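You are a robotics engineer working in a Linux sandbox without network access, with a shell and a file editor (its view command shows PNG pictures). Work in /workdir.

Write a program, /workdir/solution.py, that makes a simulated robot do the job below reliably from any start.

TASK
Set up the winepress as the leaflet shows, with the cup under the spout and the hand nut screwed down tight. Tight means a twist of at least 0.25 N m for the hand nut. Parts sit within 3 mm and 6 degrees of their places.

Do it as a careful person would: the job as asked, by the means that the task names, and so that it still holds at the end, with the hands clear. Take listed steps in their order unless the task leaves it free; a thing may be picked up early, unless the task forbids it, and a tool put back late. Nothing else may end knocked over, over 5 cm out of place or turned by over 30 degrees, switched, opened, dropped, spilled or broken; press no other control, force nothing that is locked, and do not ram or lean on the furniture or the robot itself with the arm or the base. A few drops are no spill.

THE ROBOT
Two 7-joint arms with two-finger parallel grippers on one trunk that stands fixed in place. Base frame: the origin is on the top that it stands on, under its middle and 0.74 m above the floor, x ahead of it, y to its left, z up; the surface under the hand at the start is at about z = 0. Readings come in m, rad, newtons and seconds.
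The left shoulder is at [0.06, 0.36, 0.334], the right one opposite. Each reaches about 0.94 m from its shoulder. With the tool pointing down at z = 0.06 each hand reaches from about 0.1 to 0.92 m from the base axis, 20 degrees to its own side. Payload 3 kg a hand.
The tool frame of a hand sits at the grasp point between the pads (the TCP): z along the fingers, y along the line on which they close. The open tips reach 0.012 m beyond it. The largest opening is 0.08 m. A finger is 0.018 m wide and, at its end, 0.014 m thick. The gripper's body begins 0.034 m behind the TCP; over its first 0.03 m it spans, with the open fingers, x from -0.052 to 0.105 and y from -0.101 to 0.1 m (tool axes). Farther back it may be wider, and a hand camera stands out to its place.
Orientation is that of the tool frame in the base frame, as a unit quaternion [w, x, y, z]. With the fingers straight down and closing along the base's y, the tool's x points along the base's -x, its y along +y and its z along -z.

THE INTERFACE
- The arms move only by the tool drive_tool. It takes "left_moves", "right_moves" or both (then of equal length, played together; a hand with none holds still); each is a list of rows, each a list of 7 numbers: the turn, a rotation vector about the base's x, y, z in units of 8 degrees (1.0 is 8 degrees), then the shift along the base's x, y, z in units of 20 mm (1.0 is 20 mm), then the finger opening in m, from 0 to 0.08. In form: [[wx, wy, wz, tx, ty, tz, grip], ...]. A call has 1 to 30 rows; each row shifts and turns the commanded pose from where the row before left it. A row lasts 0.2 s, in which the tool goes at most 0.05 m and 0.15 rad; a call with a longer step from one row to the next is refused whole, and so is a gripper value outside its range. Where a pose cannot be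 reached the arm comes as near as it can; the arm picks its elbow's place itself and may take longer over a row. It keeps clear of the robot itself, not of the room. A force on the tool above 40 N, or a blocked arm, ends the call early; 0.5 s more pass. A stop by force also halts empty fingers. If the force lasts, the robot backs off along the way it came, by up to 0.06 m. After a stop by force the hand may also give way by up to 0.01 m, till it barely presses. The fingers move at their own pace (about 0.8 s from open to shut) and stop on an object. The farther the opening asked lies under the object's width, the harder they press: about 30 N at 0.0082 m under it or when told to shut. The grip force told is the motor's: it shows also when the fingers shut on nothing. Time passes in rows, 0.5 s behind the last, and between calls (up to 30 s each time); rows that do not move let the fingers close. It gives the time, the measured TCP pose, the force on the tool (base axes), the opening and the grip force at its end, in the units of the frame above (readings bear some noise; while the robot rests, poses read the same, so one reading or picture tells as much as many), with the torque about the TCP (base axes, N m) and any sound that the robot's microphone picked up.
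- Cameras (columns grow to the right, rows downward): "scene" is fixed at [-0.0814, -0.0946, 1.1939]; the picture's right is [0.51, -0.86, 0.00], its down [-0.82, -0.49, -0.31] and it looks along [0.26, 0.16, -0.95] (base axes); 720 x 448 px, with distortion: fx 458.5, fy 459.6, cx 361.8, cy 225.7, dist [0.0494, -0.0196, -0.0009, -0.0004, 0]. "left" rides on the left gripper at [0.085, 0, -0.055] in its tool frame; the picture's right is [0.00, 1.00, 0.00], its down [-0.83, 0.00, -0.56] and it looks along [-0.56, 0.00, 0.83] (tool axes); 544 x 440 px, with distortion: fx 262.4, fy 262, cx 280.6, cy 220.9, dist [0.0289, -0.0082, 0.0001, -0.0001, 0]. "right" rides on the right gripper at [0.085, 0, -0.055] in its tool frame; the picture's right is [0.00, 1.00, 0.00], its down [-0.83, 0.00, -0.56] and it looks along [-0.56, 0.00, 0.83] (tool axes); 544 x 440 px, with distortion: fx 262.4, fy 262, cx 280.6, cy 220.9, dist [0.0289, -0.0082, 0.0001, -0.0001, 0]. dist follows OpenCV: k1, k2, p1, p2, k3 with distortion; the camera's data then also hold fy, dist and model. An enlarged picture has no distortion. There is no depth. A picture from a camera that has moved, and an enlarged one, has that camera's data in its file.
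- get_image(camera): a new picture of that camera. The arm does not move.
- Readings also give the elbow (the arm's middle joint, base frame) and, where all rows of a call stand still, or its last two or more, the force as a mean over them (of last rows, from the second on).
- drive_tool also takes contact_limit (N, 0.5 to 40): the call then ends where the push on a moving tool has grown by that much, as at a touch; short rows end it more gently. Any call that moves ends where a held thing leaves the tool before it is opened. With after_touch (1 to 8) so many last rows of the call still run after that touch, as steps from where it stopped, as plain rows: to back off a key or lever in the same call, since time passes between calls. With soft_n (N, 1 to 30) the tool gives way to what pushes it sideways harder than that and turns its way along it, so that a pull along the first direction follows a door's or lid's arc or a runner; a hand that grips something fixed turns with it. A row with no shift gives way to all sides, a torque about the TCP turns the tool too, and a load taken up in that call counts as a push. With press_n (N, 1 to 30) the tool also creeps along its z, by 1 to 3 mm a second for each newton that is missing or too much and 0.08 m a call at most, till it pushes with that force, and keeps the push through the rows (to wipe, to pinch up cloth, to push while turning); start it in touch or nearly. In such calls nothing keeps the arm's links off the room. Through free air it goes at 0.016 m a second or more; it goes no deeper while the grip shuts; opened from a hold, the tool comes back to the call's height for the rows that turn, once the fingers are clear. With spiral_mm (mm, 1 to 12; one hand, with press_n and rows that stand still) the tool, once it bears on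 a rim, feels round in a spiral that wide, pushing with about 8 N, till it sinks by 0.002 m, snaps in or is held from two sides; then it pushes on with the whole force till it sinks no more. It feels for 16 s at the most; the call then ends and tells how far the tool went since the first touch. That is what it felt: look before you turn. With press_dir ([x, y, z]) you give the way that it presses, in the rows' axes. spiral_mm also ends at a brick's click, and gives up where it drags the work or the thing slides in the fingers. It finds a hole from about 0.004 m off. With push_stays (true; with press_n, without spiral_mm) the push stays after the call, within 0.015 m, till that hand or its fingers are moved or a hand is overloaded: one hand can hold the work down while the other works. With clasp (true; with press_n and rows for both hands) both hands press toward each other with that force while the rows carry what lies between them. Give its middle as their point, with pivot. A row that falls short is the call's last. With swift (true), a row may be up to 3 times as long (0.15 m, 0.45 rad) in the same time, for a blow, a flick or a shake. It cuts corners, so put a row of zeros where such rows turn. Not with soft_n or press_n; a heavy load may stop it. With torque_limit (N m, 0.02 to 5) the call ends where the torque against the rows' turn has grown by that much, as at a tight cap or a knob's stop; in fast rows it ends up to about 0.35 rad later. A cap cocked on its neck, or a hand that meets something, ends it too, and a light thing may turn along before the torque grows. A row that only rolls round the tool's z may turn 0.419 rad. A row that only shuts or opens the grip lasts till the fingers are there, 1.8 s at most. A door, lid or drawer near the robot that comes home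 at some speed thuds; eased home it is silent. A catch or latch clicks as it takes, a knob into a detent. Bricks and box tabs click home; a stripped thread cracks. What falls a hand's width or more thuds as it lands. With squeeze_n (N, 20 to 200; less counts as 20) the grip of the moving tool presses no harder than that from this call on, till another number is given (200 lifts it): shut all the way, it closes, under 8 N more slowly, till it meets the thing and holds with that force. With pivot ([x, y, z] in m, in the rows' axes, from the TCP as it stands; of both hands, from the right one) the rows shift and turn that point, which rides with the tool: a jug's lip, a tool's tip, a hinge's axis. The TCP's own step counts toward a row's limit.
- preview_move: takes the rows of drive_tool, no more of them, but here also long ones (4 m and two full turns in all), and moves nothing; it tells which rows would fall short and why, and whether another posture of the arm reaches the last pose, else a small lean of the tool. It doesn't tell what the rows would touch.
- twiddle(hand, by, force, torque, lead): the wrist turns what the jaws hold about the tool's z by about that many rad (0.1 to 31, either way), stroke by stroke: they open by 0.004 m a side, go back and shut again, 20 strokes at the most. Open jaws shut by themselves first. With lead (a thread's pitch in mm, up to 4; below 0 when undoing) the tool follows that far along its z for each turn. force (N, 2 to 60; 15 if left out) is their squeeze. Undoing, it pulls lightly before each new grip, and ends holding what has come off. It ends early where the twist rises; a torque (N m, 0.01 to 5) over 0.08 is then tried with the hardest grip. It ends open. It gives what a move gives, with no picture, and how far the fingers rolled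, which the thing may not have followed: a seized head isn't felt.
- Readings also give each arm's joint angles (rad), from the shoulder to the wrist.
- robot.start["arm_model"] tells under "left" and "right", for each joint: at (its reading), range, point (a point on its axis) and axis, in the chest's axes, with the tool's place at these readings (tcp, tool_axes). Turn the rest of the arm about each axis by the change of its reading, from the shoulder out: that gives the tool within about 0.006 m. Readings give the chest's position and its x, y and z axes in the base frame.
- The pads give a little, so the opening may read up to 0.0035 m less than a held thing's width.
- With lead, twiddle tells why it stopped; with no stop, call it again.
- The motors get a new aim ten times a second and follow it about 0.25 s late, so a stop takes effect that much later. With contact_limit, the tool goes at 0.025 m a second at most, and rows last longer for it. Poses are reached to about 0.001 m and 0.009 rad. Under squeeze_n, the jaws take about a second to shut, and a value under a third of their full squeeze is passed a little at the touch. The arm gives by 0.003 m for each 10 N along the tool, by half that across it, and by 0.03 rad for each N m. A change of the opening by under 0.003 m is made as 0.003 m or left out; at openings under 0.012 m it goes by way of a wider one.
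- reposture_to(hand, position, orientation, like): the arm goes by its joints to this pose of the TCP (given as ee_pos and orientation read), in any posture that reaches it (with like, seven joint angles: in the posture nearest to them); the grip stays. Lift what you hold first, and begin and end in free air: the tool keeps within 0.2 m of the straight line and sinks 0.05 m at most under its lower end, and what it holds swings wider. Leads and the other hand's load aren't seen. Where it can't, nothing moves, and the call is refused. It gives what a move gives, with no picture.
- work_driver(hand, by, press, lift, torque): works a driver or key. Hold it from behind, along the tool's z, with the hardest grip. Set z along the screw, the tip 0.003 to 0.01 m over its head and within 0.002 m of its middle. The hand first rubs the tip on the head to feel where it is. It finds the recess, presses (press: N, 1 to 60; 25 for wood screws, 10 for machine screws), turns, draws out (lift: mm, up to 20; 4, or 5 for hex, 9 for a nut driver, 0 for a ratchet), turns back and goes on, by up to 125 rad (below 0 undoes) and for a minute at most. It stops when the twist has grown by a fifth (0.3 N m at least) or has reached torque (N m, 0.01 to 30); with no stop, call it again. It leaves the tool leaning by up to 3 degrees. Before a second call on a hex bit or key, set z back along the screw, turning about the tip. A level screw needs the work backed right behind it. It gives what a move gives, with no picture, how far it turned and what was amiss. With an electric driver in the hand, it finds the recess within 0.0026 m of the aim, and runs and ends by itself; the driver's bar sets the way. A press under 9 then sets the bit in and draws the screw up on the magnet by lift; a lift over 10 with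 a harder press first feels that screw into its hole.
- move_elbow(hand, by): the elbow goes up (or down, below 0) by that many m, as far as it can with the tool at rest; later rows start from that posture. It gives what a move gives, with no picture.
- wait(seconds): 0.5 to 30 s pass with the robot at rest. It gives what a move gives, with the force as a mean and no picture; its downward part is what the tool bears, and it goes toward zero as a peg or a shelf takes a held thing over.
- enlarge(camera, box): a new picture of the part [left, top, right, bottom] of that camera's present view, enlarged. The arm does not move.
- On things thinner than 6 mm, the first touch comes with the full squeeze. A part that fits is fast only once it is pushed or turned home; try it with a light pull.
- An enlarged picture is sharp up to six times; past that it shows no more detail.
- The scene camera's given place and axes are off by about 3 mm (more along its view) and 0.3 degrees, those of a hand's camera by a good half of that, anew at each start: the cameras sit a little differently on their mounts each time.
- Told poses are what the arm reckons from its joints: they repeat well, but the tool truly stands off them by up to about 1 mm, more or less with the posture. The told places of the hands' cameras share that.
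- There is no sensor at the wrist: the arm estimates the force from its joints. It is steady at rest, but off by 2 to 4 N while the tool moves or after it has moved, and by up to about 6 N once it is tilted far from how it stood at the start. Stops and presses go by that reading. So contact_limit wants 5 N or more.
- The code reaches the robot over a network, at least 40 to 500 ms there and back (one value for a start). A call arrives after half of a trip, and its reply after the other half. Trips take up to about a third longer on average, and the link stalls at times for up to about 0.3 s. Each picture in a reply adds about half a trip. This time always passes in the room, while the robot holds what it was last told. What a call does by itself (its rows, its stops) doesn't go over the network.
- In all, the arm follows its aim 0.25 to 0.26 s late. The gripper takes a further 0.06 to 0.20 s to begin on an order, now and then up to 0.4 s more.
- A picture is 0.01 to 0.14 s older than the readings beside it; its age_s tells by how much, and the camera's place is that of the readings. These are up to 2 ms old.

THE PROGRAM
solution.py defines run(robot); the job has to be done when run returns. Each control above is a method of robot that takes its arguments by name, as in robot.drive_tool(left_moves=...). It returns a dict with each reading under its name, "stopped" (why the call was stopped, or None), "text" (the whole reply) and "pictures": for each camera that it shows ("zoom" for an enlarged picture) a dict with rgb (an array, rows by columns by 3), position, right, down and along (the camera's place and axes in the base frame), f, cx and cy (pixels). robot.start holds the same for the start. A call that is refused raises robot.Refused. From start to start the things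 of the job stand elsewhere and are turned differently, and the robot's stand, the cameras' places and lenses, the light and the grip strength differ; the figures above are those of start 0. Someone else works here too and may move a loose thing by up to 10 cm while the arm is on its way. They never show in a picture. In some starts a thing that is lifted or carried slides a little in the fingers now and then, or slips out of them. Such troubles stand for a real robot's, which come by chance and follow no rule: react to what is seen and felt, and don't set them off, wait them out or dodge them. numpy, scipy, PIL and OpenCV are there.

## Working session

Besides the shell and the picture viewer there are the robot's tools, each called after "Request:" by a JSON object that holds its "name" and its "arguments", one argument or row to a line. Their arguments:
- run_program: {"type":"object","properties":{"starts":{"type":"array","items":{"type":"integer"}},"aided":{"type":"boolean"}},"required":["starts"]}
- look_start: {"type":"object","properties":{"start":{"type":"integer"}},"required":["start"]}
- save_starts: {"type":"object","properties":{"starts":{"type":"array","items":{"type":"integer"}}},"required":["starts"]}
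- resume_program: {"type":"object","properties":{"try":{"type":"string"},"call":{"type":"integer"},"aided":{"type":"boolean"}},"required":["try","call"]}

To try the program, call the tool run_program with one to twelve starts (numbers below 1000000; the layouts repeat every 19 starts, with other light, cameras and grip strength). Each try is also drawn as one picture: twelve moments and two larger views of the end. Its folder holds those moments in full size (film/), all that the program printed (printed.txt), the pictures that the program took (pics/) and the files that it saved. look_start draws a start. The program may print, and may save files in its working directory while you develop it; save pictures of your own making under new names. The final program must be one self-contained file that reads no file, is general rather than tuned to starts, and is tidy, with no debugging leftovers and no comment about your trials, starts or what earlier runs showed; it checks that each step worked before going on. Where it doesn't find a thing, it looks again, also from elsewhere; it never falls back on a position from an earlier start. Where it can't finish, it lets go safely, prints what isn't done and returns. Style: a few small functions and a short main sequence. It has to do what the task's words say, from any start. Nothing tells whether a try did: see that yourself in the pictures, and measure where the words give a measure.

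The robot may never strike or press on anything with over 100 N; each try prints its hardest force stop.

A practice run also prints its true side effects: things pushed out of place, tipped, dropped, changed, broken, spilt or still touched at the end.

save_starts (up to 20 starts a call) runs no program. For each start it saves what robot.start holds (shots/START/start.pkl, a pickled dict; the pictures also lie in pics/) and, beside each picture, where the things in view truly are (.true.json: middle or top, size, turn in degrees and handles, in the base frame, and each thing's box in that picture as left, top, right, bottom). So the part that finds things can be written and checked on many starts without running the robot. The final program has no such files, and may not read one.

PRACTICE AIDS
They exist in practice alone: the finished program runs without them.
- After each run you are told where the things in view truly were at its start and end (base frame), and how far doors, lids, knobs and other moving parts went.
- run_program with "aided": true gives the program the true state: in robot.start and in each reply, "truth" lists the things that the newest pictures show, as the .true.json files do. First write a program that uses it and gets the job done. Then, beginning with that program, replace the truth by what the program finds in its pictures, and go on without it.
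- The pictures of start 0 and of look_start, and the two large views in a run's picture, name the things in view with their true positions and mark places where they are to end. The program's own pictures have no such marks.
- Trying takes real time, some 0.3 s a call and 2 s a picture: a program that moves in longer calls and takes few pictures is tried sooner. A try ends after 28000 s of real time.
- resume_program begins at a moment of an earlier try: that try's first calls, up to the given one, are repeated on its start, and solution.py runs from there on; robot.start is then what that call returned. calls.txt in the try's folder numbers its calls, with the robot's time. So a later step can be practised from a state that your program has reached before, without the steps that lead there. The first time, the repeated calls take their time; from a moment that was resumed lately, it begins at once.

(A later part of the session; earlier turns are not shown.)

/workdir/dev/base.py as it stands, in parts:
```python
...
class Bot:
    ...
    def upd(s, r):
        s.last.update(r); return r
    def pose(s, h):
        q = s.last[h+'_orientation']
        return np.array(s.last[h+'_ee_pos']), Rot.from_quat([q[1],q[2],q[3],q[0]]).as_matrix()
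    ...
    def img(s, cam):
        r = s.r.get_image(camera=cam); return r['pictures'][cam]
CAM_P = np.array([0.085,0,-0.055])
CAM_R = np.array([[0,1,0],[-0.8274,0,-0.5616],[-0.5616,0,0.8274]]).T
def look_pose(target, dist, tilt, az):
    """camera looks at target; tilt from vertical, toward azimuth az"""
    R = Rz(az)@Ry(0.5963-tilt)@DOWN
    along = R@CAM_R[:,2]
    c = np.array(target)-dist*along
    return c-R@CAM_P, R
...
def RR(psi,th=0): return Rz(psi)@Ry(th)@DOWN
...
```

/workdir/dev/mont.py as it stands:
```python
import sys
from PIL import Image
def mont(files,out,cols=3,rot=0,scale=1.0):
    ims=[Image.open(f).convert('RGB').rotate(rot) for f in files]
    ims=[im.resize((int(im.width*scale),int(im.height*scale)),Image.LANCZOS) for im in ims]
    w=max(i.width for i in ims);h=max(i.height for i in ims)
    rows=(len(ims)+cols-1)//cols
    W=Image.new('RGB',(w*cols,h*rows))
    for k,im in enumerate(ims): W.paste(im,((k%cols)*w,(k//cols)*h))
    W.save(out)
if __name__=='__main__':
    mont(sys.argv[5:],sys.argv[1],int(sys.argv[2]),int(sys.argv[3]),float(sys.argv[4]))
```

```bash
cd /workdir && cat > dev/kin.py <<'EOF'
def turn_about(axis, angle):
    k = np.array([[0, -axis[2], axis[1]], [axis[2], 0, -axis[0]], [-axis[1], axis[0], 0]])
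    a = np.asarray(angle)[..., None, None]
    return np.eye(3) + np.sin(a) * k + (1 - np.cos(a)) * (k @ k)
class Chain:
    def __init__(self, start, side):
        m = start['arm_model'][side]
        self.at, self.limits = np.array(m['at']), np.array(m['range'])
        self.axes = np.array(m['axis']); self.axes /= np.linalg.norm(self.axes, axis=1)[:, None]
        chest = np.array(start['chest position'])
        self.points = np.array(m['point']) + chest
        self.tcp = np.array(m['tcp']) + chest
        self.tool = np.array(m['tool_axes']).T
    def fk(self, q):
        q = np.atleast_2d(q); n = len(q)
        R = np.broadcast_to(np.eye(3), (n, 3, 3)); t = np.zeros((n, 3)); P = []; A = []
        for j in range(7):
            P.append(R @ self.points[j] + t); A.append(R @ self.axes[j])
            R = R @ turn_about(self.axes[j], q[:, j] - self.at[j])
            t = P[-1] - R @ self.points[j]
        return R @ self.tcp + t, R @ self.tool, np.stack(P, 1), np.stack(A, 1)
    def ik(self, q, p, Rg, iters=60, rest=None, gain=0.0):
        q = np.atleast_2d(q).copy()
        for i in range(iters):
            tcp, R, P, A = self.fk(q)
            e = np.concatenate([p - tcp, Rot.from_matrix(Rg @ R.transpose(0, 2, 1)).as_rotvec()], 1)
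            J = np.concatenate([np.cross(A, tcp[:, None] - P), A], 2).transpose(0, 2, 1)
            Ji = J.transpose(0, 2, 1) @ np.linalg.inv(J @ J.transpose(0, 2, 1) + 1e-4 * np.eye(6))
            dq = (Ji @ e[..., None])[..., 0]
            if rest is not None and i < iters - 5:
                dq += gain * ((np.eye(7) - Ji @ J) @ (rest - q)[..., None])[..., 0]
            q = np.clip(q + dq * np.minimum(1, 0.3 / (np.abs(dq).max(1, keepdims=True) + 1e-9)), *self.limits.T)
        return q, np.abs(e).max(1)
EOF
python3 - <<'EOF'
exec(open('dev/base.py').read()); exec(open('dev/kin.py').read())
import re
np.set_printoptions(precision=3,suppress=True,linewidth=200)
st=pickle.load(open('shots/0/start.pkl','rb'))
ch={s:Chain(st,s) for s in ('left','right')}
prev={s:(np.array(st[s+'_joint angles']),np.array(st[s+'_ee_pos']),0,0) for s in ch}
for l in open('runs/006_start0/printed.txt'):
    m=re.match(r'goy (\w+) \[(.*?)\] \[(.*?)\] err.* q \[(.*?)\]',l)
    if not m: continue
    h=m[1];p=np.array(m[2].split(),float);psi,th=np.radians(np.array(m[3].split(),float));q=np.array(m[4].split(','),float)
    tcp,R,P,A=ch[h].fk(q)
    q0,p0,a0,t0=prev[h]; qq=q0
    for s in np.linspace(0,1,12)[1:]:
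        qq,e=ch[h].ik(qq,p0+(p-p0)*s,RR(a0+(psi-a0)*s,t0+(th-t0)*s),4)
    print(h,((tcp[0]-p)*1000).round(1),qq[0]-q)
    prev[h]=(q,p,psi,th)
for h in ch:
  for p,psi,th in [((0.42,0.25,0.42),0,34),((0.30,0.68,0.40),50,0)]:
    sg=1 if h=='left' else -1
    p=np.array(p)*[1,sg,1]
    rest=np.array([0,-0.3,0,2.3,0,1.2,0])
    print(h,ch[h].ik(rest,p,RR(np.radians(psi*sg),np.radians(th)),rest=rest,gain=0.2))
print(ch['left'].fk(np.zeros(7))[2:],ch['right'].fk(np.zeros(7))[2:], ch['left'].fk(np.zeros(7))[:2])
EOF
```

```text
left [-0.2  0.   0.4] [ 0.001 -0.    -0.001  0.001 -0.001 -0.002  0.002]
right [ 0.9  0.3 -0. ] [ 0.023 -0.007 -0.027  0.007  0.016 -0.003 -0.004]
right [-0.6 -0.3 -0.1] [-0.01   0.004  0.011 -0.004 -0.017  0.002  0.007]
right [-0.   0.6  0.9] [ 0.008 -0.001 -0.01   0.     0.014 -0.    -0.008]
right [ 0.2 -0.8  0.2] [ 0.008 -0.    -0.008 -0.001  0.01  -0.    -0.004]
right [-0.8 -0.  -0.2] [-0.006  0.002  0.005 -0.003 -0.013  0.002  0.01 ]
right [0.8 1.7 1.5] [ 0.001  0.003 -0.004  0.001  0.012 -0.001 -0.016]
right [-1.2 -0.3 -0.1] [-0.049  0.017  0.043  0.001 -0.028 -0.018  0.014]
right [ 0.   0.4 -0. ] [-0.003  0.     0.002  0.     0.004  0.    -0.005]
right [-0.4  0.2  3.1] [-0.004  0.017  0.002 -0.01   0.022 -0.01  -0.032]
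right [-0.1  0.7  0.8] [-0.003  0.003  0.005  0.     0.015 -0.008 -0.008]
right [-0.6 -0.4  0.7] [ 0.005  0.009 -0.001 -0.004 -0.005  0.002  0.003]
left [-0.3  0.7 -0.1] [ 0.006 -0.    -0.004 -0.    -0.002 -0.     0.005]
left [-0.7 -0.5  0.2] [ 0.003  0.001 -0.007 -0.    -0.005 -0.005  0.004]
left [-0.4 -0.4  0.5] [-0.001  0.002 -0.003 -0.001  0.007 -0.004 -0.012]
left [-1.4  1.  -0.4] [ 0.003  0.005 -0.001 -0.005  0.001  0.001  0.001]
left [ 0.7 -1.1 -0.1] [ 0.    -0.008 -0.002  0.01   0.002 -0.009  0.001]
left [ 0.7  1.3 -0.2] [ 0.001  0.001 -0.    -0.003  0.009  0.001 -0.008]
left [-0.6 -0.8  1.2] [ 0.     0.003 -0.002 -0.    -0.001 -0.001  0.003]
left [0.3 0.  5.5] [ 0.001  0.01  -0.002  0.002 -0.005 -0.01   0.007]
left [-1.  -0.1 -0.3] [ 0.    -0.    -0.002 -0.001 -0.001 -0.001 -0.   ]
left [-0.4  0.1  1.5] [-0.     0.006 -0.001 -0.004  0.004  0.003 -0.003]
left [-1.  -1.  -0.7] [ 0.002  0.004 -0.002 -0.004 -0.007  0.002 -0.   ]
left [1.3 0.2 0.1] [ 0.002 -0.008 -0.002  0.008  0.004 -0.005 -0.003]
left [-0.1  0.4  0.4] [ 0.001  0.003  0.001 -0.003 -0.005  0.002  0.008]
left [ 0.4 -0.9  1.6] [-0.518  0.065  0.464  0.01   0.206 -0.042 -0.328]
left [-0.9  0.7 -0.7] [ 0.042 -0.001 -0.043 -0.001 -0.002 -0.002  0.002]
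left [ 0.9  0.1 -0.2] [ 0.023 -0.003 -0.022  0.003  0.004 -0.003 -0.001]
left [-0.1  0.9  0.5] [ 0.004  0.005 -0.003 -0.004  0.002  0.003  0.   ]
left [-0.1 -0.1  5.1] [ 0.006  0.012 -0.007  0.     0.002 -0.01   0.001]
left [0.2 0.8 0.5] [ 0.007 -0.    -0.007  0.001  0.001 -0.005  0.002]
left [0.5 0.3 0.5] [ 0.021 -0.001 -0.02   0.002 -0.    -0.003  0.003]
left (array([[ 0.101, -0.188,  0.11 ,  2.02 ,  0.14 ,  1.89 ,  0.207]]), array([0.]))
left (array([[-0.495, -0.537, -0.366,  2.389, -0.193,  1.266,  0.119]]), array([0.]))
right (array([[ 0.1  , -0.188,  0.11 ,  2.021,  0.14 ,  1.889,  0.206]]), array([0.]))
right (array([[-0.495, -0.536, -0.366,  2.388, -0.193,  1.265,  0.118]]), array([0.]))
(array([[[ 0.06 ,  0.36 ,  0.334],
        [ 0.06 ,  0.36 ,  0.334],
        [ 0.06 ,  0.36 ,  0.65 ],
        [ 0.142,  0.36 ,  0.65 ],
        [ 0.06 ,  0.36 ,  1.034],
        [ 0.06 ,  0.36 ,  1.034],
        [-0.028,  0.36 ,  1.141]]]), array([[[ 0.,  0., -1.],
        [ 0.,  1.,  0.],
        [-0., -0., -1.],
        [ 0.,  1., -0.],
        [-0., -0., -1.],
        [ 0.,  1., -0.],
        [ 0., -0., -1.]]])) (array([[[ 0.06 , -0.36 ,  0.334],
        [ 0.06 , -0.36 ,  0.334],
        [ 0.06 , -0.36 ,  0.65 ],
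        [ 0.142, -0.36 ,  0.65 ],
        [ 0.06 , -0.36 ,  1.034],
        [ 0.06 , -0.36 ,  1.034],
        [-0.028, -0.36 ,  1.141]]]), array([[[ 0.,  0.,  1.],
        [-0.,  1.,  0.],
        [ 0., -0.,  1.],
        [-0.,  1., -0.],
        [ 0.,  0.,  1.],
        [ 0.,  1., -0.],
        [ 0.,  0.,  1.]]])) (array([[-0.028,  0.36 ,  1.241]]), array([[[ 1.,  0., -0.],
        [-0.,  1.,  0.],
        [ 0., -0.,  1.]]]))
```

```bash
cd /workdir && cat > dev/e8.py <<'EOF'
def run(robot):
    b = Bot(robot); out={'start':robot.start}
    D=np.radians; A=np.array
    ch={s:Chain(robot.start,s) for s in ('left','right')}
    rest=A([0,-0.3,0,2.3,0,1.2,0])
    def jump(h,p,R):
        q,e=ch[h].ik(rest,p,R,rest=rest,gain=0.2)
        x,y,z,w=Rot.from_matrix(R).as_quat()
        t0=b.last['t']
        try:
            r=b.upd(robot.reposture_to(hand=h,position=[float(v) for v in p],orientation=[w,x,y,z],like=[float(v) for v in q[0]]))
        except robot.Refused as ex:
            print('refused',ex); return
        print(h,'jump',np.round(b.pose(h)[0]-p,4),np.round(r[h+'_joint angles']-q[0],3),r['t']-t0,r['stopped'])
    def shot(n,h,box=(0,0,544,440)):
        r=robot.enlarge(camera=h,box=[int(v) for v in box]); b.upd(r)
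        out[n]=r['pictures']['zoom']; out[n]['tool']=b.pose(h); out[n]['truth']=r['truth']; out[n]['grip']=b.last[h+'_grip_width']
        return r['truth']
    def zoom(n,h,target,half):
        p,R = b.pose(h); c = p+R@CAM_P; Ax = R@CAM_R
        v = Ax.T@(np.array(target)-c)
        u = np.array([280.6,220.9])+262*v[:2]/v[2]; s = 262*half/v[2]
        try: shot(n,h,[u[0]-s*1.236,u[1]-s,u[0]+s*1.236,u[1]+s])
        except robot.Refused as ex: print('refused',ex)
    order=['left','right'] if b.pose('left')[0][1]+b.pose('right')[0][1]<0 else ['right','left']
    for h in order:
        sg=1 if h=='left' else -1
        jump(h,*look_pose([0.36,0.32*sg,0],0.55,0,0))
    seen=set()
    for h in order:
        T=shot('wide1_'+h,h)
        out['raw1_'+h]=b.img(h)
        shot('fing_'+h,h,(110,250,450,400))
        for i,t in enumerate(T):
            key=(t['name'],tuple(t['centre']))
            if key in seen or t['name'] in('peg rest','leaflet') or (t['centre'][1]>0.03)!=(h=='left'): continue
            seen.add(key); zoom(f'z_{h}_{i}_{t["name"]}',h,t['centre'],0.085)
    jump('right',*look_pose([0.30,-0.55,0],0.55,0,D(-40))); shot('wide3_right','right')
    jump('left',*look_pose([0.36,0.0,0],0.55,0,D(-60))); shot('wide2_left','left')
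    jump('left',*look_pose([0.30,0.55,0],0.55,0,D(40))); shot('wide3_left','left')
    jump('right',*look_pose([0.36,0.0,0],0.55,0,D(60))); shot('wide2_right','right')
    pickle.dump(out,open('e8.pkl','wb'))
EOF
cat dev/base.py dev/kin.py dev/e8.py > solution.py
```

```text
(no output)
```

Request:
{"name": "run_program", "arguments": {
  "starts": [0,1,2,3,4,5,6,7,8,9],
  "aided": true
}}

```text
start 0: the program ran to its end; ended at 27 s after 26 calls; force stops 0; side effects: none; picture: runs/010_start0/film.png
truly, at the start (base frame, m): half board middle [0.229, 0.327, 0.015], turned 161.0 degrees; notched block middle [0.237, -0.387, 0.013], turned 15.0 degrees; notched block middle [0.174, -0.176, 0.013], turned -133.0 degrees; half board middle [0.395, 0.409, 0.015], turned -84.0 degrees; notched block middle [0.186, -0.008, 0.013], turned -121.0 degrees; notched block middle [0.313, -0.257, 0.013], turned -47.0 degrees; pressure plate middle [0.501, 0.234, 0.011], turned -69.0 degrees; thick washer middle [0.505, 0.411, 0.012], turned -87.0 degrees; enamel cup middle [0.642, 0.068, 0.02], turned 127.0 degrees; hand nut middle [0.183, 0.176, 0.012], turned -128.0 degrees; peg rest middle [0.505, 0.411, 0.007], turned -87.0 degrees; leaflet middle [0.694, 0.404, 0.133], turned -86.0 degrees
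truly, at the end (base frame, m): half board middle [0.229, 0.327, 0.015], turned 161.0 degrees; notched block middle [0.237, -0.387, 0.013], turned 15.0 degrees; notched block middle [0.174, -0.176, 0.013], turned -133.0 degrees; half board middle [0.395, 0.409, 0.015], turned -84.0 degrees; notched block middle [0.186, -0.008, 0.013], turned -121.0 degrees; notched block middle [0.313, -0.257, 0.013], turned -47.0 degrees; pressure plate middle [0.501, 0.234, 0.011], turned -69.0 degrees; thick washer middle [0.505, 0.411, 0.012], turned -87.0 degrees; enamel cup middle [0.642, 0.068, 0.02], turned 127.0 degrees; hand nut middle [0.183, 0.176, 0.012], turned -128.0 degrees
right jump [-0.0003 -0.0003 -0.0001] [ 0.004  0.001 -0.004 -0.002  0.001  0.002  0.   ] 2.0 None
left jump [ 0.0002 -0.0001 -0.0002] [-0.006  0.001  0.004 -0.001  0.001  0.001 -0.   ] 2.2 None
right jump [ 0.0007  0.0005 -0.0002] [ 0.014 -0.002 -0.01  -0.    -0.001 -0.002  0.003] 11.600000000000001 None
left jump [-0.0002 -0.0001  0.    ] [ 0.005 -0.004 -0.006  0.003  0.002 -0.003 -0.002] 2.8999999999999986 None
left jump [-0.0005  0.0002  0.0003] [ 0.003 -0.    -0.003 -0.001 -0.003  0.003  0.   ] 3.3000000000000007 None
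right jump [ 0.0004 -0.0011  0.0002] [-0.014 -0.004  0.012  0.005  0.    -0.004  0.001] 3.8999999999999986 None

start 1: the program ran to its end; ended at 20 s after 26 calls; force stops 0; side effects: none; picture: runs/010_start1/film.png
truly, at the start (base frame, m): half board middle [0.182, 0.037, 0.015], turned -97.0 degrees; notched block middle [0.312, -0.408, 0.013], turned -162.0 degrees; notched block middle [0.214, -0.184, 0.013], turned -61.0 degrees; half board middle [0.33, 0.336, 0.015], turned 113.0 degrees; notched block middle [0.616, -0.059, 0.013], turned 24.0 degrees; notched block middle [0.629, -0.194, 0.013], turned -62.0 degrees; pressure plate middle [0.632, 0.037, 0.011], turned 178.0 degrees; thick washer middle [0.487, 0.253, 0.012], turned -73.0 degrees; enamel cup middle [0.524, -0.304, 0.02], turned 173.0 degrees; hand nut middle [0.142, 0.181, 0.012], turned 160.0 degrees; leaflet middle [0.696, 0.315, 0.133], turned -88.0 degrees; peg rest middle [0.487, 0.253, 0.007], turned -73.0 degrees
truly, at the end (base frame, m): half board middle [0.182, 0.037, 0.015], turned -97.0 degrees; notched block middle [0.312, -0.408, 0.013], turned -162.0 degrees; notched block middle [0.214, -0.184, 0.013], turned -61.0 degrees; half board middle [0.33, 0.336, 0.015], turned 113.0 degrees; notched block middle [0.616, -0.059, 0.013], turned 24.0 degrees; notched block middle [0.629, -0.194, 0.013], turned -62.0 degrees; pressure plate middle [0.632, 0.037, 0.011], turned 178.0 degrees; thick washer middle [0.487, 0.253, 0.012], turned -73.0 degrees; enamel cup middle [0.524, -0.304, 0.02], turned 173.0 degrees; hand nut middle [0.142, 0.181, 0.012], turned 160.0 degrees
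left jump [-0.0009  0.0001  0.    ] [ 0.003 -0.003 -0.003  0.004  0.001 -0.002 -0.001] 1.9 None
right jump [-0.0002  0.0005  0.0004] [-0.046 -0.004  0.039  0.002  0.006 -0.002 -0.01 ] 2.0 None
right jump [-0.0007 -0.0009 -0.0002] [-0.035  0.005  0.025 -0.001  0.009  0.    -0.009] 5.799999999999999 None
left jump [ 0.0004  0.0001 -0.0005] [-0.007  0.     0.006  0.003  0.    -0.005  0.003] 3.0 None
left jump [ 0.0011  0.0001 -0.0002] [ 0.002  0.004  0.001 -0.003 -0.    -0.002  0.001] 3.400000000000002 None
right jump [ 0.0003 -0.0002 -0.0003] [-0.002 -0.002 -0.001  0.005  0.002 -0.005  0.001] 3.3999999999999986 None

start 2: the program ran to its end; ended at 15 s after 26 calls; force stops 0; side effects: none; picture: runs/010_start2/film.png
truly, at the start (base frame, m): half board middle [0.151, 0.162, 0.015], turned 175.0 degrees; notched block middle [0.191, -0.348, 0.013], turned 151.0 degrees; notched block middle [0.4, -0.218, 0.013], turned 44.0 degrees; half board middle [0.355, 0.531, 0.015], turned 151.0 degrees; notched block middle [0.173, -0.167, 0.013], turned 111.0 degrees; notched block middle [0.487, -0.383, 0.013], turned 59.0 degrees; pressure plate middle [0.421, 0.252, 0.011], turned -156.0 degrees; thick washer middle [0.464, 0.417, 0.012], turned -97.0 degrees; enamel cup middle [0.627, -0.038, 0.02], turned -131.0 degrees; hand nut middle [0.377, 0.406, 0.012], turned -113.0 degrees; leaflet middle [0.668, 0.317, 0.133], turned -88.0 degrees; peg rest middle [0.464, 0.417, 0.007], turned -97.0 degrees
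truly, at the end (base frame, m): half board middle [0.151, 0.162, 0.015], turned 175.0 degrees; notched block middle [0.191, -0.348, 0.013], turned 151.0 degrees; notched block middle [0.4, -0.218, 0.013], turned 44.0 degrees; half board middle [0.355, 0.531, 0.015], turned 151.0 degrees; notched block middle [0.173, -0.167, 0.013], turned 111.0 degrees; notched block middle [0.487, -0.383, 0.013], turned 59.0 degrees; pressure plate middle [0.421, 0.252, 0.011], turned -156.0 degrees; thick washer middle [0.464, 0.417, 0.012], turned -97.0 degrees; enamel cup middle [0.627, -0.038, 0.02], turned -131.0 degrees; hand nut middle [0.377, 0.406, 0.012], turned -113.0 degrees
left jump [-0.0004  0.0004  0.0006] [ 0.029 -0.004 -0.027  0.001 -0.003 -0.004  0.006] 1.8 None
right jump [-0.0001 -0.0002  0.0004] [ 0.021 -0.004 -0.018  0.001 -0.003 -0.006  0.009] 1.7 None
right jump [0.001  0.     0.0003] [ 0.029 -0.    -0.024 -0.004 -0.004  0.003  0.008] 3.7 None
left jump [ 0.0003 -0.0004 -0.0005] [-0.     0.     0.001  0.003 -0.002 -0.003 -0.002] 1.9999999999999991 None
left jump [-0.0002  0.0007  0.0001] [ 0.011 -0.    -0.01  -0.001 -0.    -0.001  0.006] 2.5 None
right jump [ 0.0012 -0.0005 -0.0002] [-0.008 -0.     0.005  0.001  0.    -0.003 -0.   ] 3.1000000000000014 None

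start 3: the program ran to its end; ended at 15 s after 26 calls; force stops 0; side effects: none; picture: runs/010_start3/film.png
truly, at the start (base frame, m): half board middle [0.362, 0.403, 0.015], turned -38.0 degrees; notched block middle [0.244, -0.389, 0.013], turned 38.0 degrees; notched block middle [0.301, -0.526, 0.013], turned -4.0 degrees; half board middle [0.611, -0.093, 0.015], turned -149.0 degrees; notched block middle [0.193, -0.097, 0.013], turned 151.0 degrees; notched block middle [0.375, -0.332, 0.013], turned -91.0 degrees; pressure plate middle [0.375, 0.184, 0.011], turned 64.0 degrees; thick washer middle [0.487, 0.186, 0.012], turned -70.0 degrees; enamel cup middle [0.231, -0.227, 0.02], turned -5.0 degrees; hand nut middle [0.244, 0.075, 0.012], turned -166.0 degrees; leaflet middle [0.67, 0.245, 0.133], turned -85.0 degrees; peg rest middle [0.487, 0.186, 0.007], turned -70.0 degrees
truly, at the end (base frame, m): half board middle [0.362, 0.403, 0.015], turned -38.0 degrees; notched block middle [0.244, -0.389, 0.013], turned 38.0 degrees; notched block middle [0.301, -0.526, 0.013], turned -4.0 degrees; half board middle [0.611, -0.093, 0.015], turned -149.0 degrees; notched block middle [0.193, -0.097, 0.013], turned 151.0 degrees; notched block middle [0.375, -0.332, 0.013], turned -91.0 degrees; pressure plate middle [0.375, 0.184, 0.011], turned 64.0 degrees; thick washer middle [0.487, 0.186, 0.012], turned -70.0 degrees; enamel cup middle [0.231, -0.227, 0.02], turned -5.0 degrees; hand nut middle [0.244, 0.075, 0.012], turned -166.0 degrees
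left jump [-0.0008 -0.0001  0.0002] [ 0.01  -0.003 -0.01   0.002  0.001  0.    -0.001] 1.8 None
right jump [ 0.0004  0.0005 -0.0001] [-0.014 -0.001  0.013 -0.     0.002 -0.002 -0.001] 1.8 None
right jump [-0.0004 -0.0005 -0.0001] [-0.005 -0.002  0.003  0.002  0.002 -0.003 -0.001] 2.8000000000000003 None
left jump [-0.      0.001   0.0002] [-0.01  -0.002  0.008  0.004 -0.002 -0.    -0.   ] 2.5999999999999996 None
left jump [ 0.0005 -0.0003 -0.0003] [ 0.005  0.002 -0.004 -0.001  0.001  0.002  0.002] 3.0999999999999996 None
right jump [ 0.0001 -0.0008 -0.0003] [-0.008  0.     0.007  0.001 -0.    -0.     0.001] 3.0999999999999996 None

start 4: the program ran to its end; ended at 16 s after 26 calls; force stops 0; side effects: none; picture: runs/010_start4/film.png
truly, at the start (base frame, m): notched block middle [0.217, 0.067, 0.013], turned -13.0 degrees; notched block middle [0.291, -0.279, 0.013], turned -92.0 degrees; half board middle [0.334, 0.548, 0.015], turned 125.0 degrees; notched block middle [0.336, -0.152, 0.013], turned -118.0 degrees; notched block middle [0.465, -0.23, 0.013], turned 108.0 degrees; pressure plate middle [0.582, 0.156, 0.011], turned -11.0 degrees; thick washer middle [0.495, 0.453, 0.012], turned -78.0 degrees; enamel cup middle [0.637, -0.15, 0.02], turned 122.0 degrees; hand nut middle [0.21, 0.442, 0.012], turned -143.0 degrees
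truly, at the end (base frame, m): half board middle [0.159, 0.178, 0.015], turned -73.0 degrees; notched block middle [0.217, 0.067, 0.013], turned -13.0 degrees; notched block middle [0.291, -0.279, 0.013], turned -92.0 degrees; half board middle [0.334, 0.548, 0.015], turned 125.0 degrees; notched block middle [0.336, -0.152, 0.013], turned -118.0 degrees; notched block middle [0.465, -0.23, 0.013], turned 108.0 degrees; pressure plate middle [0.582, 0.156, 0.011], turned -11.0 degrees; thick washer middle [0.495, 0.453, 0.012], turned -78.0 degrees; enamel cup middle [0.637, -0.15, 0.02], turned 122.0 degrees; hand nut middle [0.21, 0.442, 0.012], turned -143.0 degrees
right jump [ 0.0001 -0.0002 -0.0003] [ 0.007 -0.001 -0.006  0.001 -0.003 -0.003  0.004] 1.9 None
left jump [-0.0002  0.      0.0004] [ 0.027 -0.001 -0.022 -0.001 -0.006  0.001  0.006] 1.7000000000000002 None
right jump [-0.0005 -0.0004 -0.0002] [ 0.016 -0.001 -0.013  0.001 -0.003 -0.001  0.004] 3.6 None
left jump [ 0.0007  0.0007 -0.0002] [-0.005  0.001  0.006  0.002 -0.003 -0.001  0.   ] 2.7 None
left jump [-0.0009  0.002  -0.0004] [-0.005  0.005 -0.001 -0.004  0.002  0.001 -0.006] 2.4000000000000004 None
right jump [ 0.0006 -0.0007  0.0002] [-0.001  0.001 -0.001 -0.001 -0.002  0.002  0.005] 3.0999999999999996 None

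start 5: the program ran to its end; ended at 17 s after 26 calls; force stops 1, the hardest at 201 N; side effects: none; picture: runs/010_start5/film.png
truly, at the start (base frame, m): half board middle [0.387, 0.395, 0.015], turned 150.0 degrees; notched block middle [0.129, 0.125, 0.013], turned -83.0 degrees; notched block middle [0.33, -0.341, 0.013], turned 66.0 degrees; half board middle [0.485, 0.222, 0.015], turned -165.0 degrees; notched block middle [0.074, -0.123, 0.013], turned -30.0 degrees; notched block middle [0.199, -0.23, 0.013], turned 54.0 degrees; pressure plate middle [0.418, -0.127, 0.011], turned 107.0 degrees; thick washer middle [0.584, 0.155, 0.012], turned -166.0 degrees; enamel cup middle [0.328, -0.219, 0.02], turned -168.0 degrees; hand nut middle [0.698, 0.278, 0.012], turned 22.0 degrees; leaflet middle [0.749, 0.083, 0.133], turned -137.0 degrees; peg rest middle [0.584, 0.155, 0.007], turned -166.0 degrees
truly, at the end (base frame, m): half board middle [0.387, 0.395, 0.015], turned 150.0 degrees; notched block middle [0.129, 0.125, 0.013], turned -83.0 degrees; notched block middle [0.33, -0.341, 0.013], turned 66.0 degrees; half board middle [0.485, 0.222, 0.015], turned -165.0 degrees; notched block middle [0.074, -0.123, 0.013], turned -30.0 degrees; notched block middle [0.199, -0.23, 0.013], turned 54.0 degrees; pressure plate middle [0.418, -0.127, 0.011], turned 107.0 degrees; thick washer middle [0.584, 0.155, 0.012], turned -166.0 degrees; enamel cup middle [0.328, -0.219, 0.02], turned -168.0 degrees; hand nut middle [0.698, 0.278, 0.012], turned 22.0 degrees
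left jump [-0.      0.     -0.0004] [ 0.01  -0.001 -0.008  0.001 -0.003 -0.001  0.002] 1.9 None
right jump [ 0.0001 -0.0001 -0.0003] [ 0.005  0.001 -0.006 -0.001 -0.001 -0.001 -0.003] 1.7000000000000002 None
right jump [0.0715 0.2071 0.0014] [ 0.292  0.005  0.291  0.008  0.074  0.001 -0.02 ] 6.200000000000001 stopped (right hand): the force on the tool passed its limit at 201 N (the readings are from after the stop); the commanded pose is now the measured one
left jump [-0.0003 -0.0008  0.    ] [ 0.003  0.003 -0.002 -0.004  0.002  0.005  0.003] 2.299999999999999 None
left jump [ 0.0009 -0.      0.0004] [ 0.001  0.004 -0.001 -0.004  0.001  0.001 -0.001] 3.4000000000000004 None
right jump [ 0.022  -0.4028  0.0016] [-0.623 -0.556 -0.419  0.645  0.185 -0.109  0.153] 1.3000000000000007 stopped (right hand): the arm was blocked; the commanded pose is now the measured one

start 6: the program ran to its end; ended at 21 s after 26 calls; force stops 0; side effects: none; picture: runs/010_start6/film.png
truly, at the start (base frame, m): half board middle [0.195, 0.288, 0.015], turned -73.0 degrees; notched block middle [0.177, -0.029, 0.013], turned -114.0 degrees; notched block middle [0.2, -0.203, 0.013], turned 167.0 degrees; half board middle [0.361, 0.28, 0.015], turned -69.0 degrees; notched block middle [0.557, -0.009, 0.013], turned -97.0 degrees; notched block middle [0.532, -0.279, 0.013], turned -135.0 degrees; pressure plate middle [0.528, 0.245, 0.011], turned -90.0 degrees; thick washer middle [0.548, 0.335, 0.012], turned -90.0 degrees; enamel cup middle [0.619, -0.161, 0.02], turned -20.0 degrees; hand nut middle [0.374, 0.528, 0.012], turned 58.0 degrees; leaflet middle [0.707, 0.319, 0.133], turned -91.0 degrees
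truly, at the end (base frame, m): half board middle [0.195, 0.288, 0.015], turned -73.0 degrees; notched block middle [0.177, -0.029, 0.013], turned -114.0 degrees; notched block middle [0.2, -0.203, 0.013], turned 167.0 degrees; half board middle [0.361, 0.28, 0.015], turned -69.0 degrees; notched block middle [0.557, -0.009, 0.013], turned -97.0 degrees; notched block middle [0.532, -0.279, 0.013], turned -135.0 degrees; pressure plate middle [0.528, 0.245, 0.011], turned -90.0 degrees; thick washer middle [0.548, 0.335, 0.012], turned -90.0 degrees; enamel cup middle [0.619, -0.161, 0.02], turned -20.0 degrees; hand nut middle [0.374, 0.528, 0.012], turned 58.0 degrees
right jump [ 0.0005 -0.0003  0.0001] [ 0.035  0.002 -0.032 -0.001 -0.005  0.     0.006] 1.9 None
left jump [ 0.0004 -0.0001 -0.0004] [ 0.033  0.001 -0.031 -0.    -0.003 -0.004  0.006] 1.9 None
right jump [-0.001  -0.0008 -0.0001] [ 0.04  -0.006 -0.038  0.    -0.002 -0.002  0.01 ] 8.399999999999999 None
left jump [-0.0003 -0.0009  0.0001] [-0.005  0.006  0.01  -0.005 -0.005  0.005  0.005] 2.6000000000000014 None
left jump [-0.0013  0.0005 -0.0004] [-0.004 -0.001  0.001  0.001 -0.001  0.001  0.002] 2.8999999999999986 None
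right jump [-0.0001  0.0005 -0.0003] [-0.045  0.01   0.061 -0.006 -0.014  0.005  0.015] 3.0 None

start 7: the program ran to its end; ended at 16 s after 26 calls; force stops 0; side effects: none; picture: runs/010_start7/film.png
truly, at the start (base frame, m): half board middle [0.302, 0.367, 0.015], turned 97.0 degrees; notched block middle [0.234, 0.004, 0.013], turned 94.0 degrees; half board middle [0.397, 0.388, 0.015], turned -85.0 degrees; notched block middle [0.606, 0.018, 0.013], turned -151.0 degrees; notched block middle [0.372, -0.178, 0.013], turned 32.0 degrees; pressure plate middle [0.618, 0.191, 0.011], turned 103.0 degrees; thick washer middle [0.492, 0.406, 0.012], turned -64.0 degrees; enamel cup middle [0.541, -0.166, 0.02], turned 113.0 degrees; hand nut middle [0.387, 0.532, 0.012], turned -142.0 degrees; leaflet middle [0.672, 0.493, 0.133], turned -86.0 degrees; peg rest middle [0.492, 0.406, 0.007], turned -64.0 degrees
truly, at the end (base frame, m): half board middle [0.302, 0.367, 0.015], turned 97.0 degrees; notched block middle [0.234, 0.004, 0.013], turned 94.0 degrees; notched block middle [0.229, -0.23, 0.013], turned -92.0 degrees; half board middle [0.397, 0.388, 0.015], turned -85.0 degrees; notched block middle [0.606, 0.018, 0.013], turned -151.0 degrees; notched block middle [0.372, -0.178, 0.013], turned 32.0 degrees; pressure plate middle [0.618, 0.191, 0.011], turned 103.0 degrees; thick washer middle [0.492, 0.406, 0.012], turned -64.0 degrees; enamel cup middle [0.541, -0.166, 0.02], turned 113.0 degrees; hand nut middle [0.387, 0.532, 0.012], turned -142.0 degrees
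right jump [-0.0004 -0.0002  0.0001] [ 0.012 -0.004 -0.013  0.004  0.002 -0.005  0.006] 1.8 None
left jump [-0.0001  0.0003 -0.0003] [ 0.021 -0.001 -0.02   0.002 -0.001  0.     0.002] 1.9000000000000001 None
right jump [-0.0003 -0.0009  0.0003] [ 0.022  0.001 -0.02  -0.003 -0.003  0.005  0.005] 4.1 None
left jump [-0.0005 -0.0002 -0.0003] [ 0.001 -0.    -0.     0.002 -0.002  0.     0.005] 2.000000000000001 None
left jump [-0.0014  0.001   0.    ] [ 0.006 -0.003 -0.008  0.002 -0.001 -0.001 -0.002] 2.5 None
right jump [ 0.0006 -0.001  -0.0001] [-0.005  0.001  0.004 -0.001 -0.003  0.002 -0.   ] 3.1999999999999993 None

start 8: the program ran to its end; ended at 16 s after 26 calls; force stops 0; side effects: none; picture: runs/010_start8/film.png
truly, at the start (base frame, m): half board middle [0.226, 0.254, 0.015], turned 137.0 degrees; notched block middle [0.211, -0.115, 0.013], turned -174.0 degrees; notched block middle [0.385, -0.221, 0.013], turned -42.0 degrees; half board middle [0.316, 0.546, 0.015], turned 175.0 degrees; notched block middle [0.592, -0.032, 0.013], turned -83.0 degrees; notched block middle [0.108, -0.143, 0.013], turned 76.0 degrees; pressure plate middle [0.494, 0.264, 0.011], turned -93.0 degrees; thick washer middle [0.444, 0.373, 0.012], turned -93.0 degrees; enamel cup middle [0.643, -0.196, 0.02], turned 51.0 degrees; hand nut middle [0.332, 0.4, 0.012], turned -32.0 degrees; leaflet middle [0.672, 0.444, 0.133], turned -88.0 degrees; peg rest middle [0.444, 0.373, 0.007], turned -93.0 degrees
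truly, at the end (base frame, m): half board middle [0.226, 0.254, 0.015], turned 137.0 degrees; notched block middle [0.211, -0.115, 0.013], turned -174.0 degrees; notched block middle [0.385, -0.221, 0.013], turned -42.0 degrees; half board middle [0.316, 0.546, 0.015], turned 175.0 degrees; notched block middle [0.592, -0.032, 0.013], turned -83.0 degrees; notched block middle [0.108, -0.143, 0.013], turned 76.0 degrees; pressure plate middle [0.494, 0.264, 0.011], turned -93.0 degrees; thick washer middle [0.444, 0.373, 0.012], turned -93.0 degrees; enamel cup middle [0.643, -0.196, 0.02], turned 51.0 degrees; hand nut middle [0.332, 0.4, 0.012], turned -32.0 degrees
right jump [ 0.0003 -0.0001  0.0001] [ 0.005 -0.001 -0.003  0.    -0.003 -0.004  0.   ] 1.8 None
left jump [-0.0001  0.0002 -0.0002] [ 0.047 -0.002 -0.043  0.002 -0.005 -0.002  0.006] 1.9000000000000001 None
right jump [-0.0012 -0.0016 -0.0001] [ 0.01  -0.001 -0.013 -0.001 -0.003  0.003  0.005] 3.3999999999999995 None
left jump [ 0.0001 -0.0002 -0.0001] [-0.052  0.011  0.067 -0.007 -0.014  0.009  0.014] 2.0 None
left jump [ 0.0013 -0.0008 -0.0004] [ 0.017 -0.001 -0.015  0.     0.002 -0.001  0.005] 3.0999999999999996 None
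right jump [ 0.0002 -0.0008  0.    ] [-0.003 -0.    -0.     0.002  0.004  0.    -0.002] 3.200000000000001 None

start 9: the program ran to its end; ended at 19 s after 26 calls; force stops 0; side effects: none; picture: runs/010_start9/film.png
truly, at the start (base frame, m): half board middle [0.268, 0.339, 0.015], turned -22.0 degrees; notched block middle [0.554, -0.051, 0.013], turned 95.0 degrees; notched block middle [0.219, -0.229, 0.013], turned -81.0 degrees; half board middle [0.399, 0.261, 0.015], turned -97.0 degrees; notched block middle [0.363, -0.224, 0.013], turned 111.0 degrees; notched block middle [0.607, -0.26, 0.013], turned -18.0 degrees; pressure plate middle [0.643, 0.085, 0.011], turned -105.0 degrees; thick washer middle [0.494, 0.405, 0.012], turned -121.0 degrees; enamel cup middle [0.162, -0.102, 0.02], turned -67.0 degrees; hand nut middle [0.373, 0.446, 0.012], turned -31.0 degrees; leaflet middle [0.699, 0.388, 0.133], turned -89.0 degrees
truly, at the end (base frame, m): half board middle [0.268, 0.339, 0.015], turned -22.0 degrees; notched block middle [0.554, -0.051, 0.013], turned 95.0 degrees; notched block middle [0.219, -0.229, 0.013], turned -81.0 degrees; half board middle [0.399, 0.261, 0.015], turned -97.0 degrees; notched block middle [0.363, -0.224, 0.013], turned 111.0 degrees; notched block middle [0.607, -0.26, 0.013], turned -18.0 degrees; pressure plate middle [0.643, 0.085, 0.011], turned -105.0 degrees; thick washer middle [0.494, 0.405, 0.012], turned -121.0 degrees; enamel cup middle [0.162, -0.102, 0.02], turned -67.0 degrees; hand nut middle [0.373, 0.446, 0.012], turned -31.0 degrees
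left jump [-0.0002  0.0001 -0.0006] [ 0.012  0.    -0.011  0.001 -0.001 -0.    -0.001] 1.8 None
right jump [-0.0001 -0.0003  0.    ] [ 0.013 -0.001 -0.012  0.003  0.002 -0.002  0.003] 1.9999999999999998 None
right jump [-0.0006 -0.0008  0.0002] [ 0.02  -0.002 -0.02   0.001  0.002 -0.002  0.008] 6.2 None
left jump [-0.      0.     -0.0006] [-0.004  0.001  0.002  0.002  0.     0.001  0.003] 2.3000000000000007 None
left jump [-0.0005  0.0004  0.    ] [-0.001 -0.    -0.002 -0.     0.001 -0.002 -0.003] 2.799999999999999 None
right jump [ 0.0005 -0.0005  0.0002] [ 0.003  0.004 -0.004 -0.006 -0.002  0.005  0.002] 3.4000000000000004 None
```

```bash
cd /workdir; ls runs; cat runs/*_start5/printed.txt
```

```text
002_start14
003_start0
004_start0
005_start0
006_start0
007_start0
008_start0
009_start0
010_start0
010_start1
010_start2
010_start3
010_start4
010_start5
010_start6
010_start7
010_start8
010_start9
left jump [-0.      0.     -0.0004] [ 0.01  -0.001 -0.008  0.001 -0.003 -0.001  0.002] 1.9 None
right jump [ 0.0001 -0.0001 -0.0003] [ 0.005  0.001 -0.006 -0.001 -0.001 -0.001 -0.003] 1.7000000000000002 None
right jump [0.0715 0.2071 0.0014] [ 0.292  0.005  0.291  0.008  0.074  0.001 -0.02 ] 6.200000000000001 stopped (right hand): the force on the tool passed its limit at 201 N (the readings are from after the stop); the commanded pose is now the measured one
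left jump [-0.0003 -0.0008  0.    ] [ 0.003  0.003 -0.002 -0.004  0.002  0.005  0.003] 2.299999999999999 None
left jump [ 0.0009 -0.      0.0004] [ 0.001  0.004 -0.001 -0.004  0.001  0.001 -0.001] 3.4000000000000004 None
right jump [ 0.022  -0.4028  0.0016] [-0.623 -0.556 -0.419  0.645  0.185 -0.109  0.153] 1.3000000000000007 stopped (right hand): the arm was blocked; the commanded pose is now the measured one
```

```bash
cd /workdir && python3 - <<'EOF'
import pickle,numpy as np
from PIL import Image
o=pickle.load(open('/workdir/runs/010_start5/e8.pkl','rb'))
W=Image.new('RGB',(544*3,442*2))
ims=[o['start']['pictures']['left'],o['start']['pictures']['right'],o['wide3_right'],o['wide1_left'],o['wide1_right'],o['wide2_left']]
for i,k in enumerate(ims): W.paste(Image.fromarray(k['rgb']).rotate(180),(i%3*544,i//3*442))
W.save('/workdir/my/m.png')
EOF
ls runs/010_start5/film; python3 dev/mont.py my/m2.png 2 0 1 runs/010_start5/film/0[46]* runs/010_start5/film/0[9]* runs/010_start5/film/11*
```

```text
00_0s.png
01_0s.png
02_5s.png
03_5s.png
04_5s.png
05_5s.png
06_12s.png
07_12s.png
08_12s.png
09_12s.png
10_17s.png
11_17s.png
```

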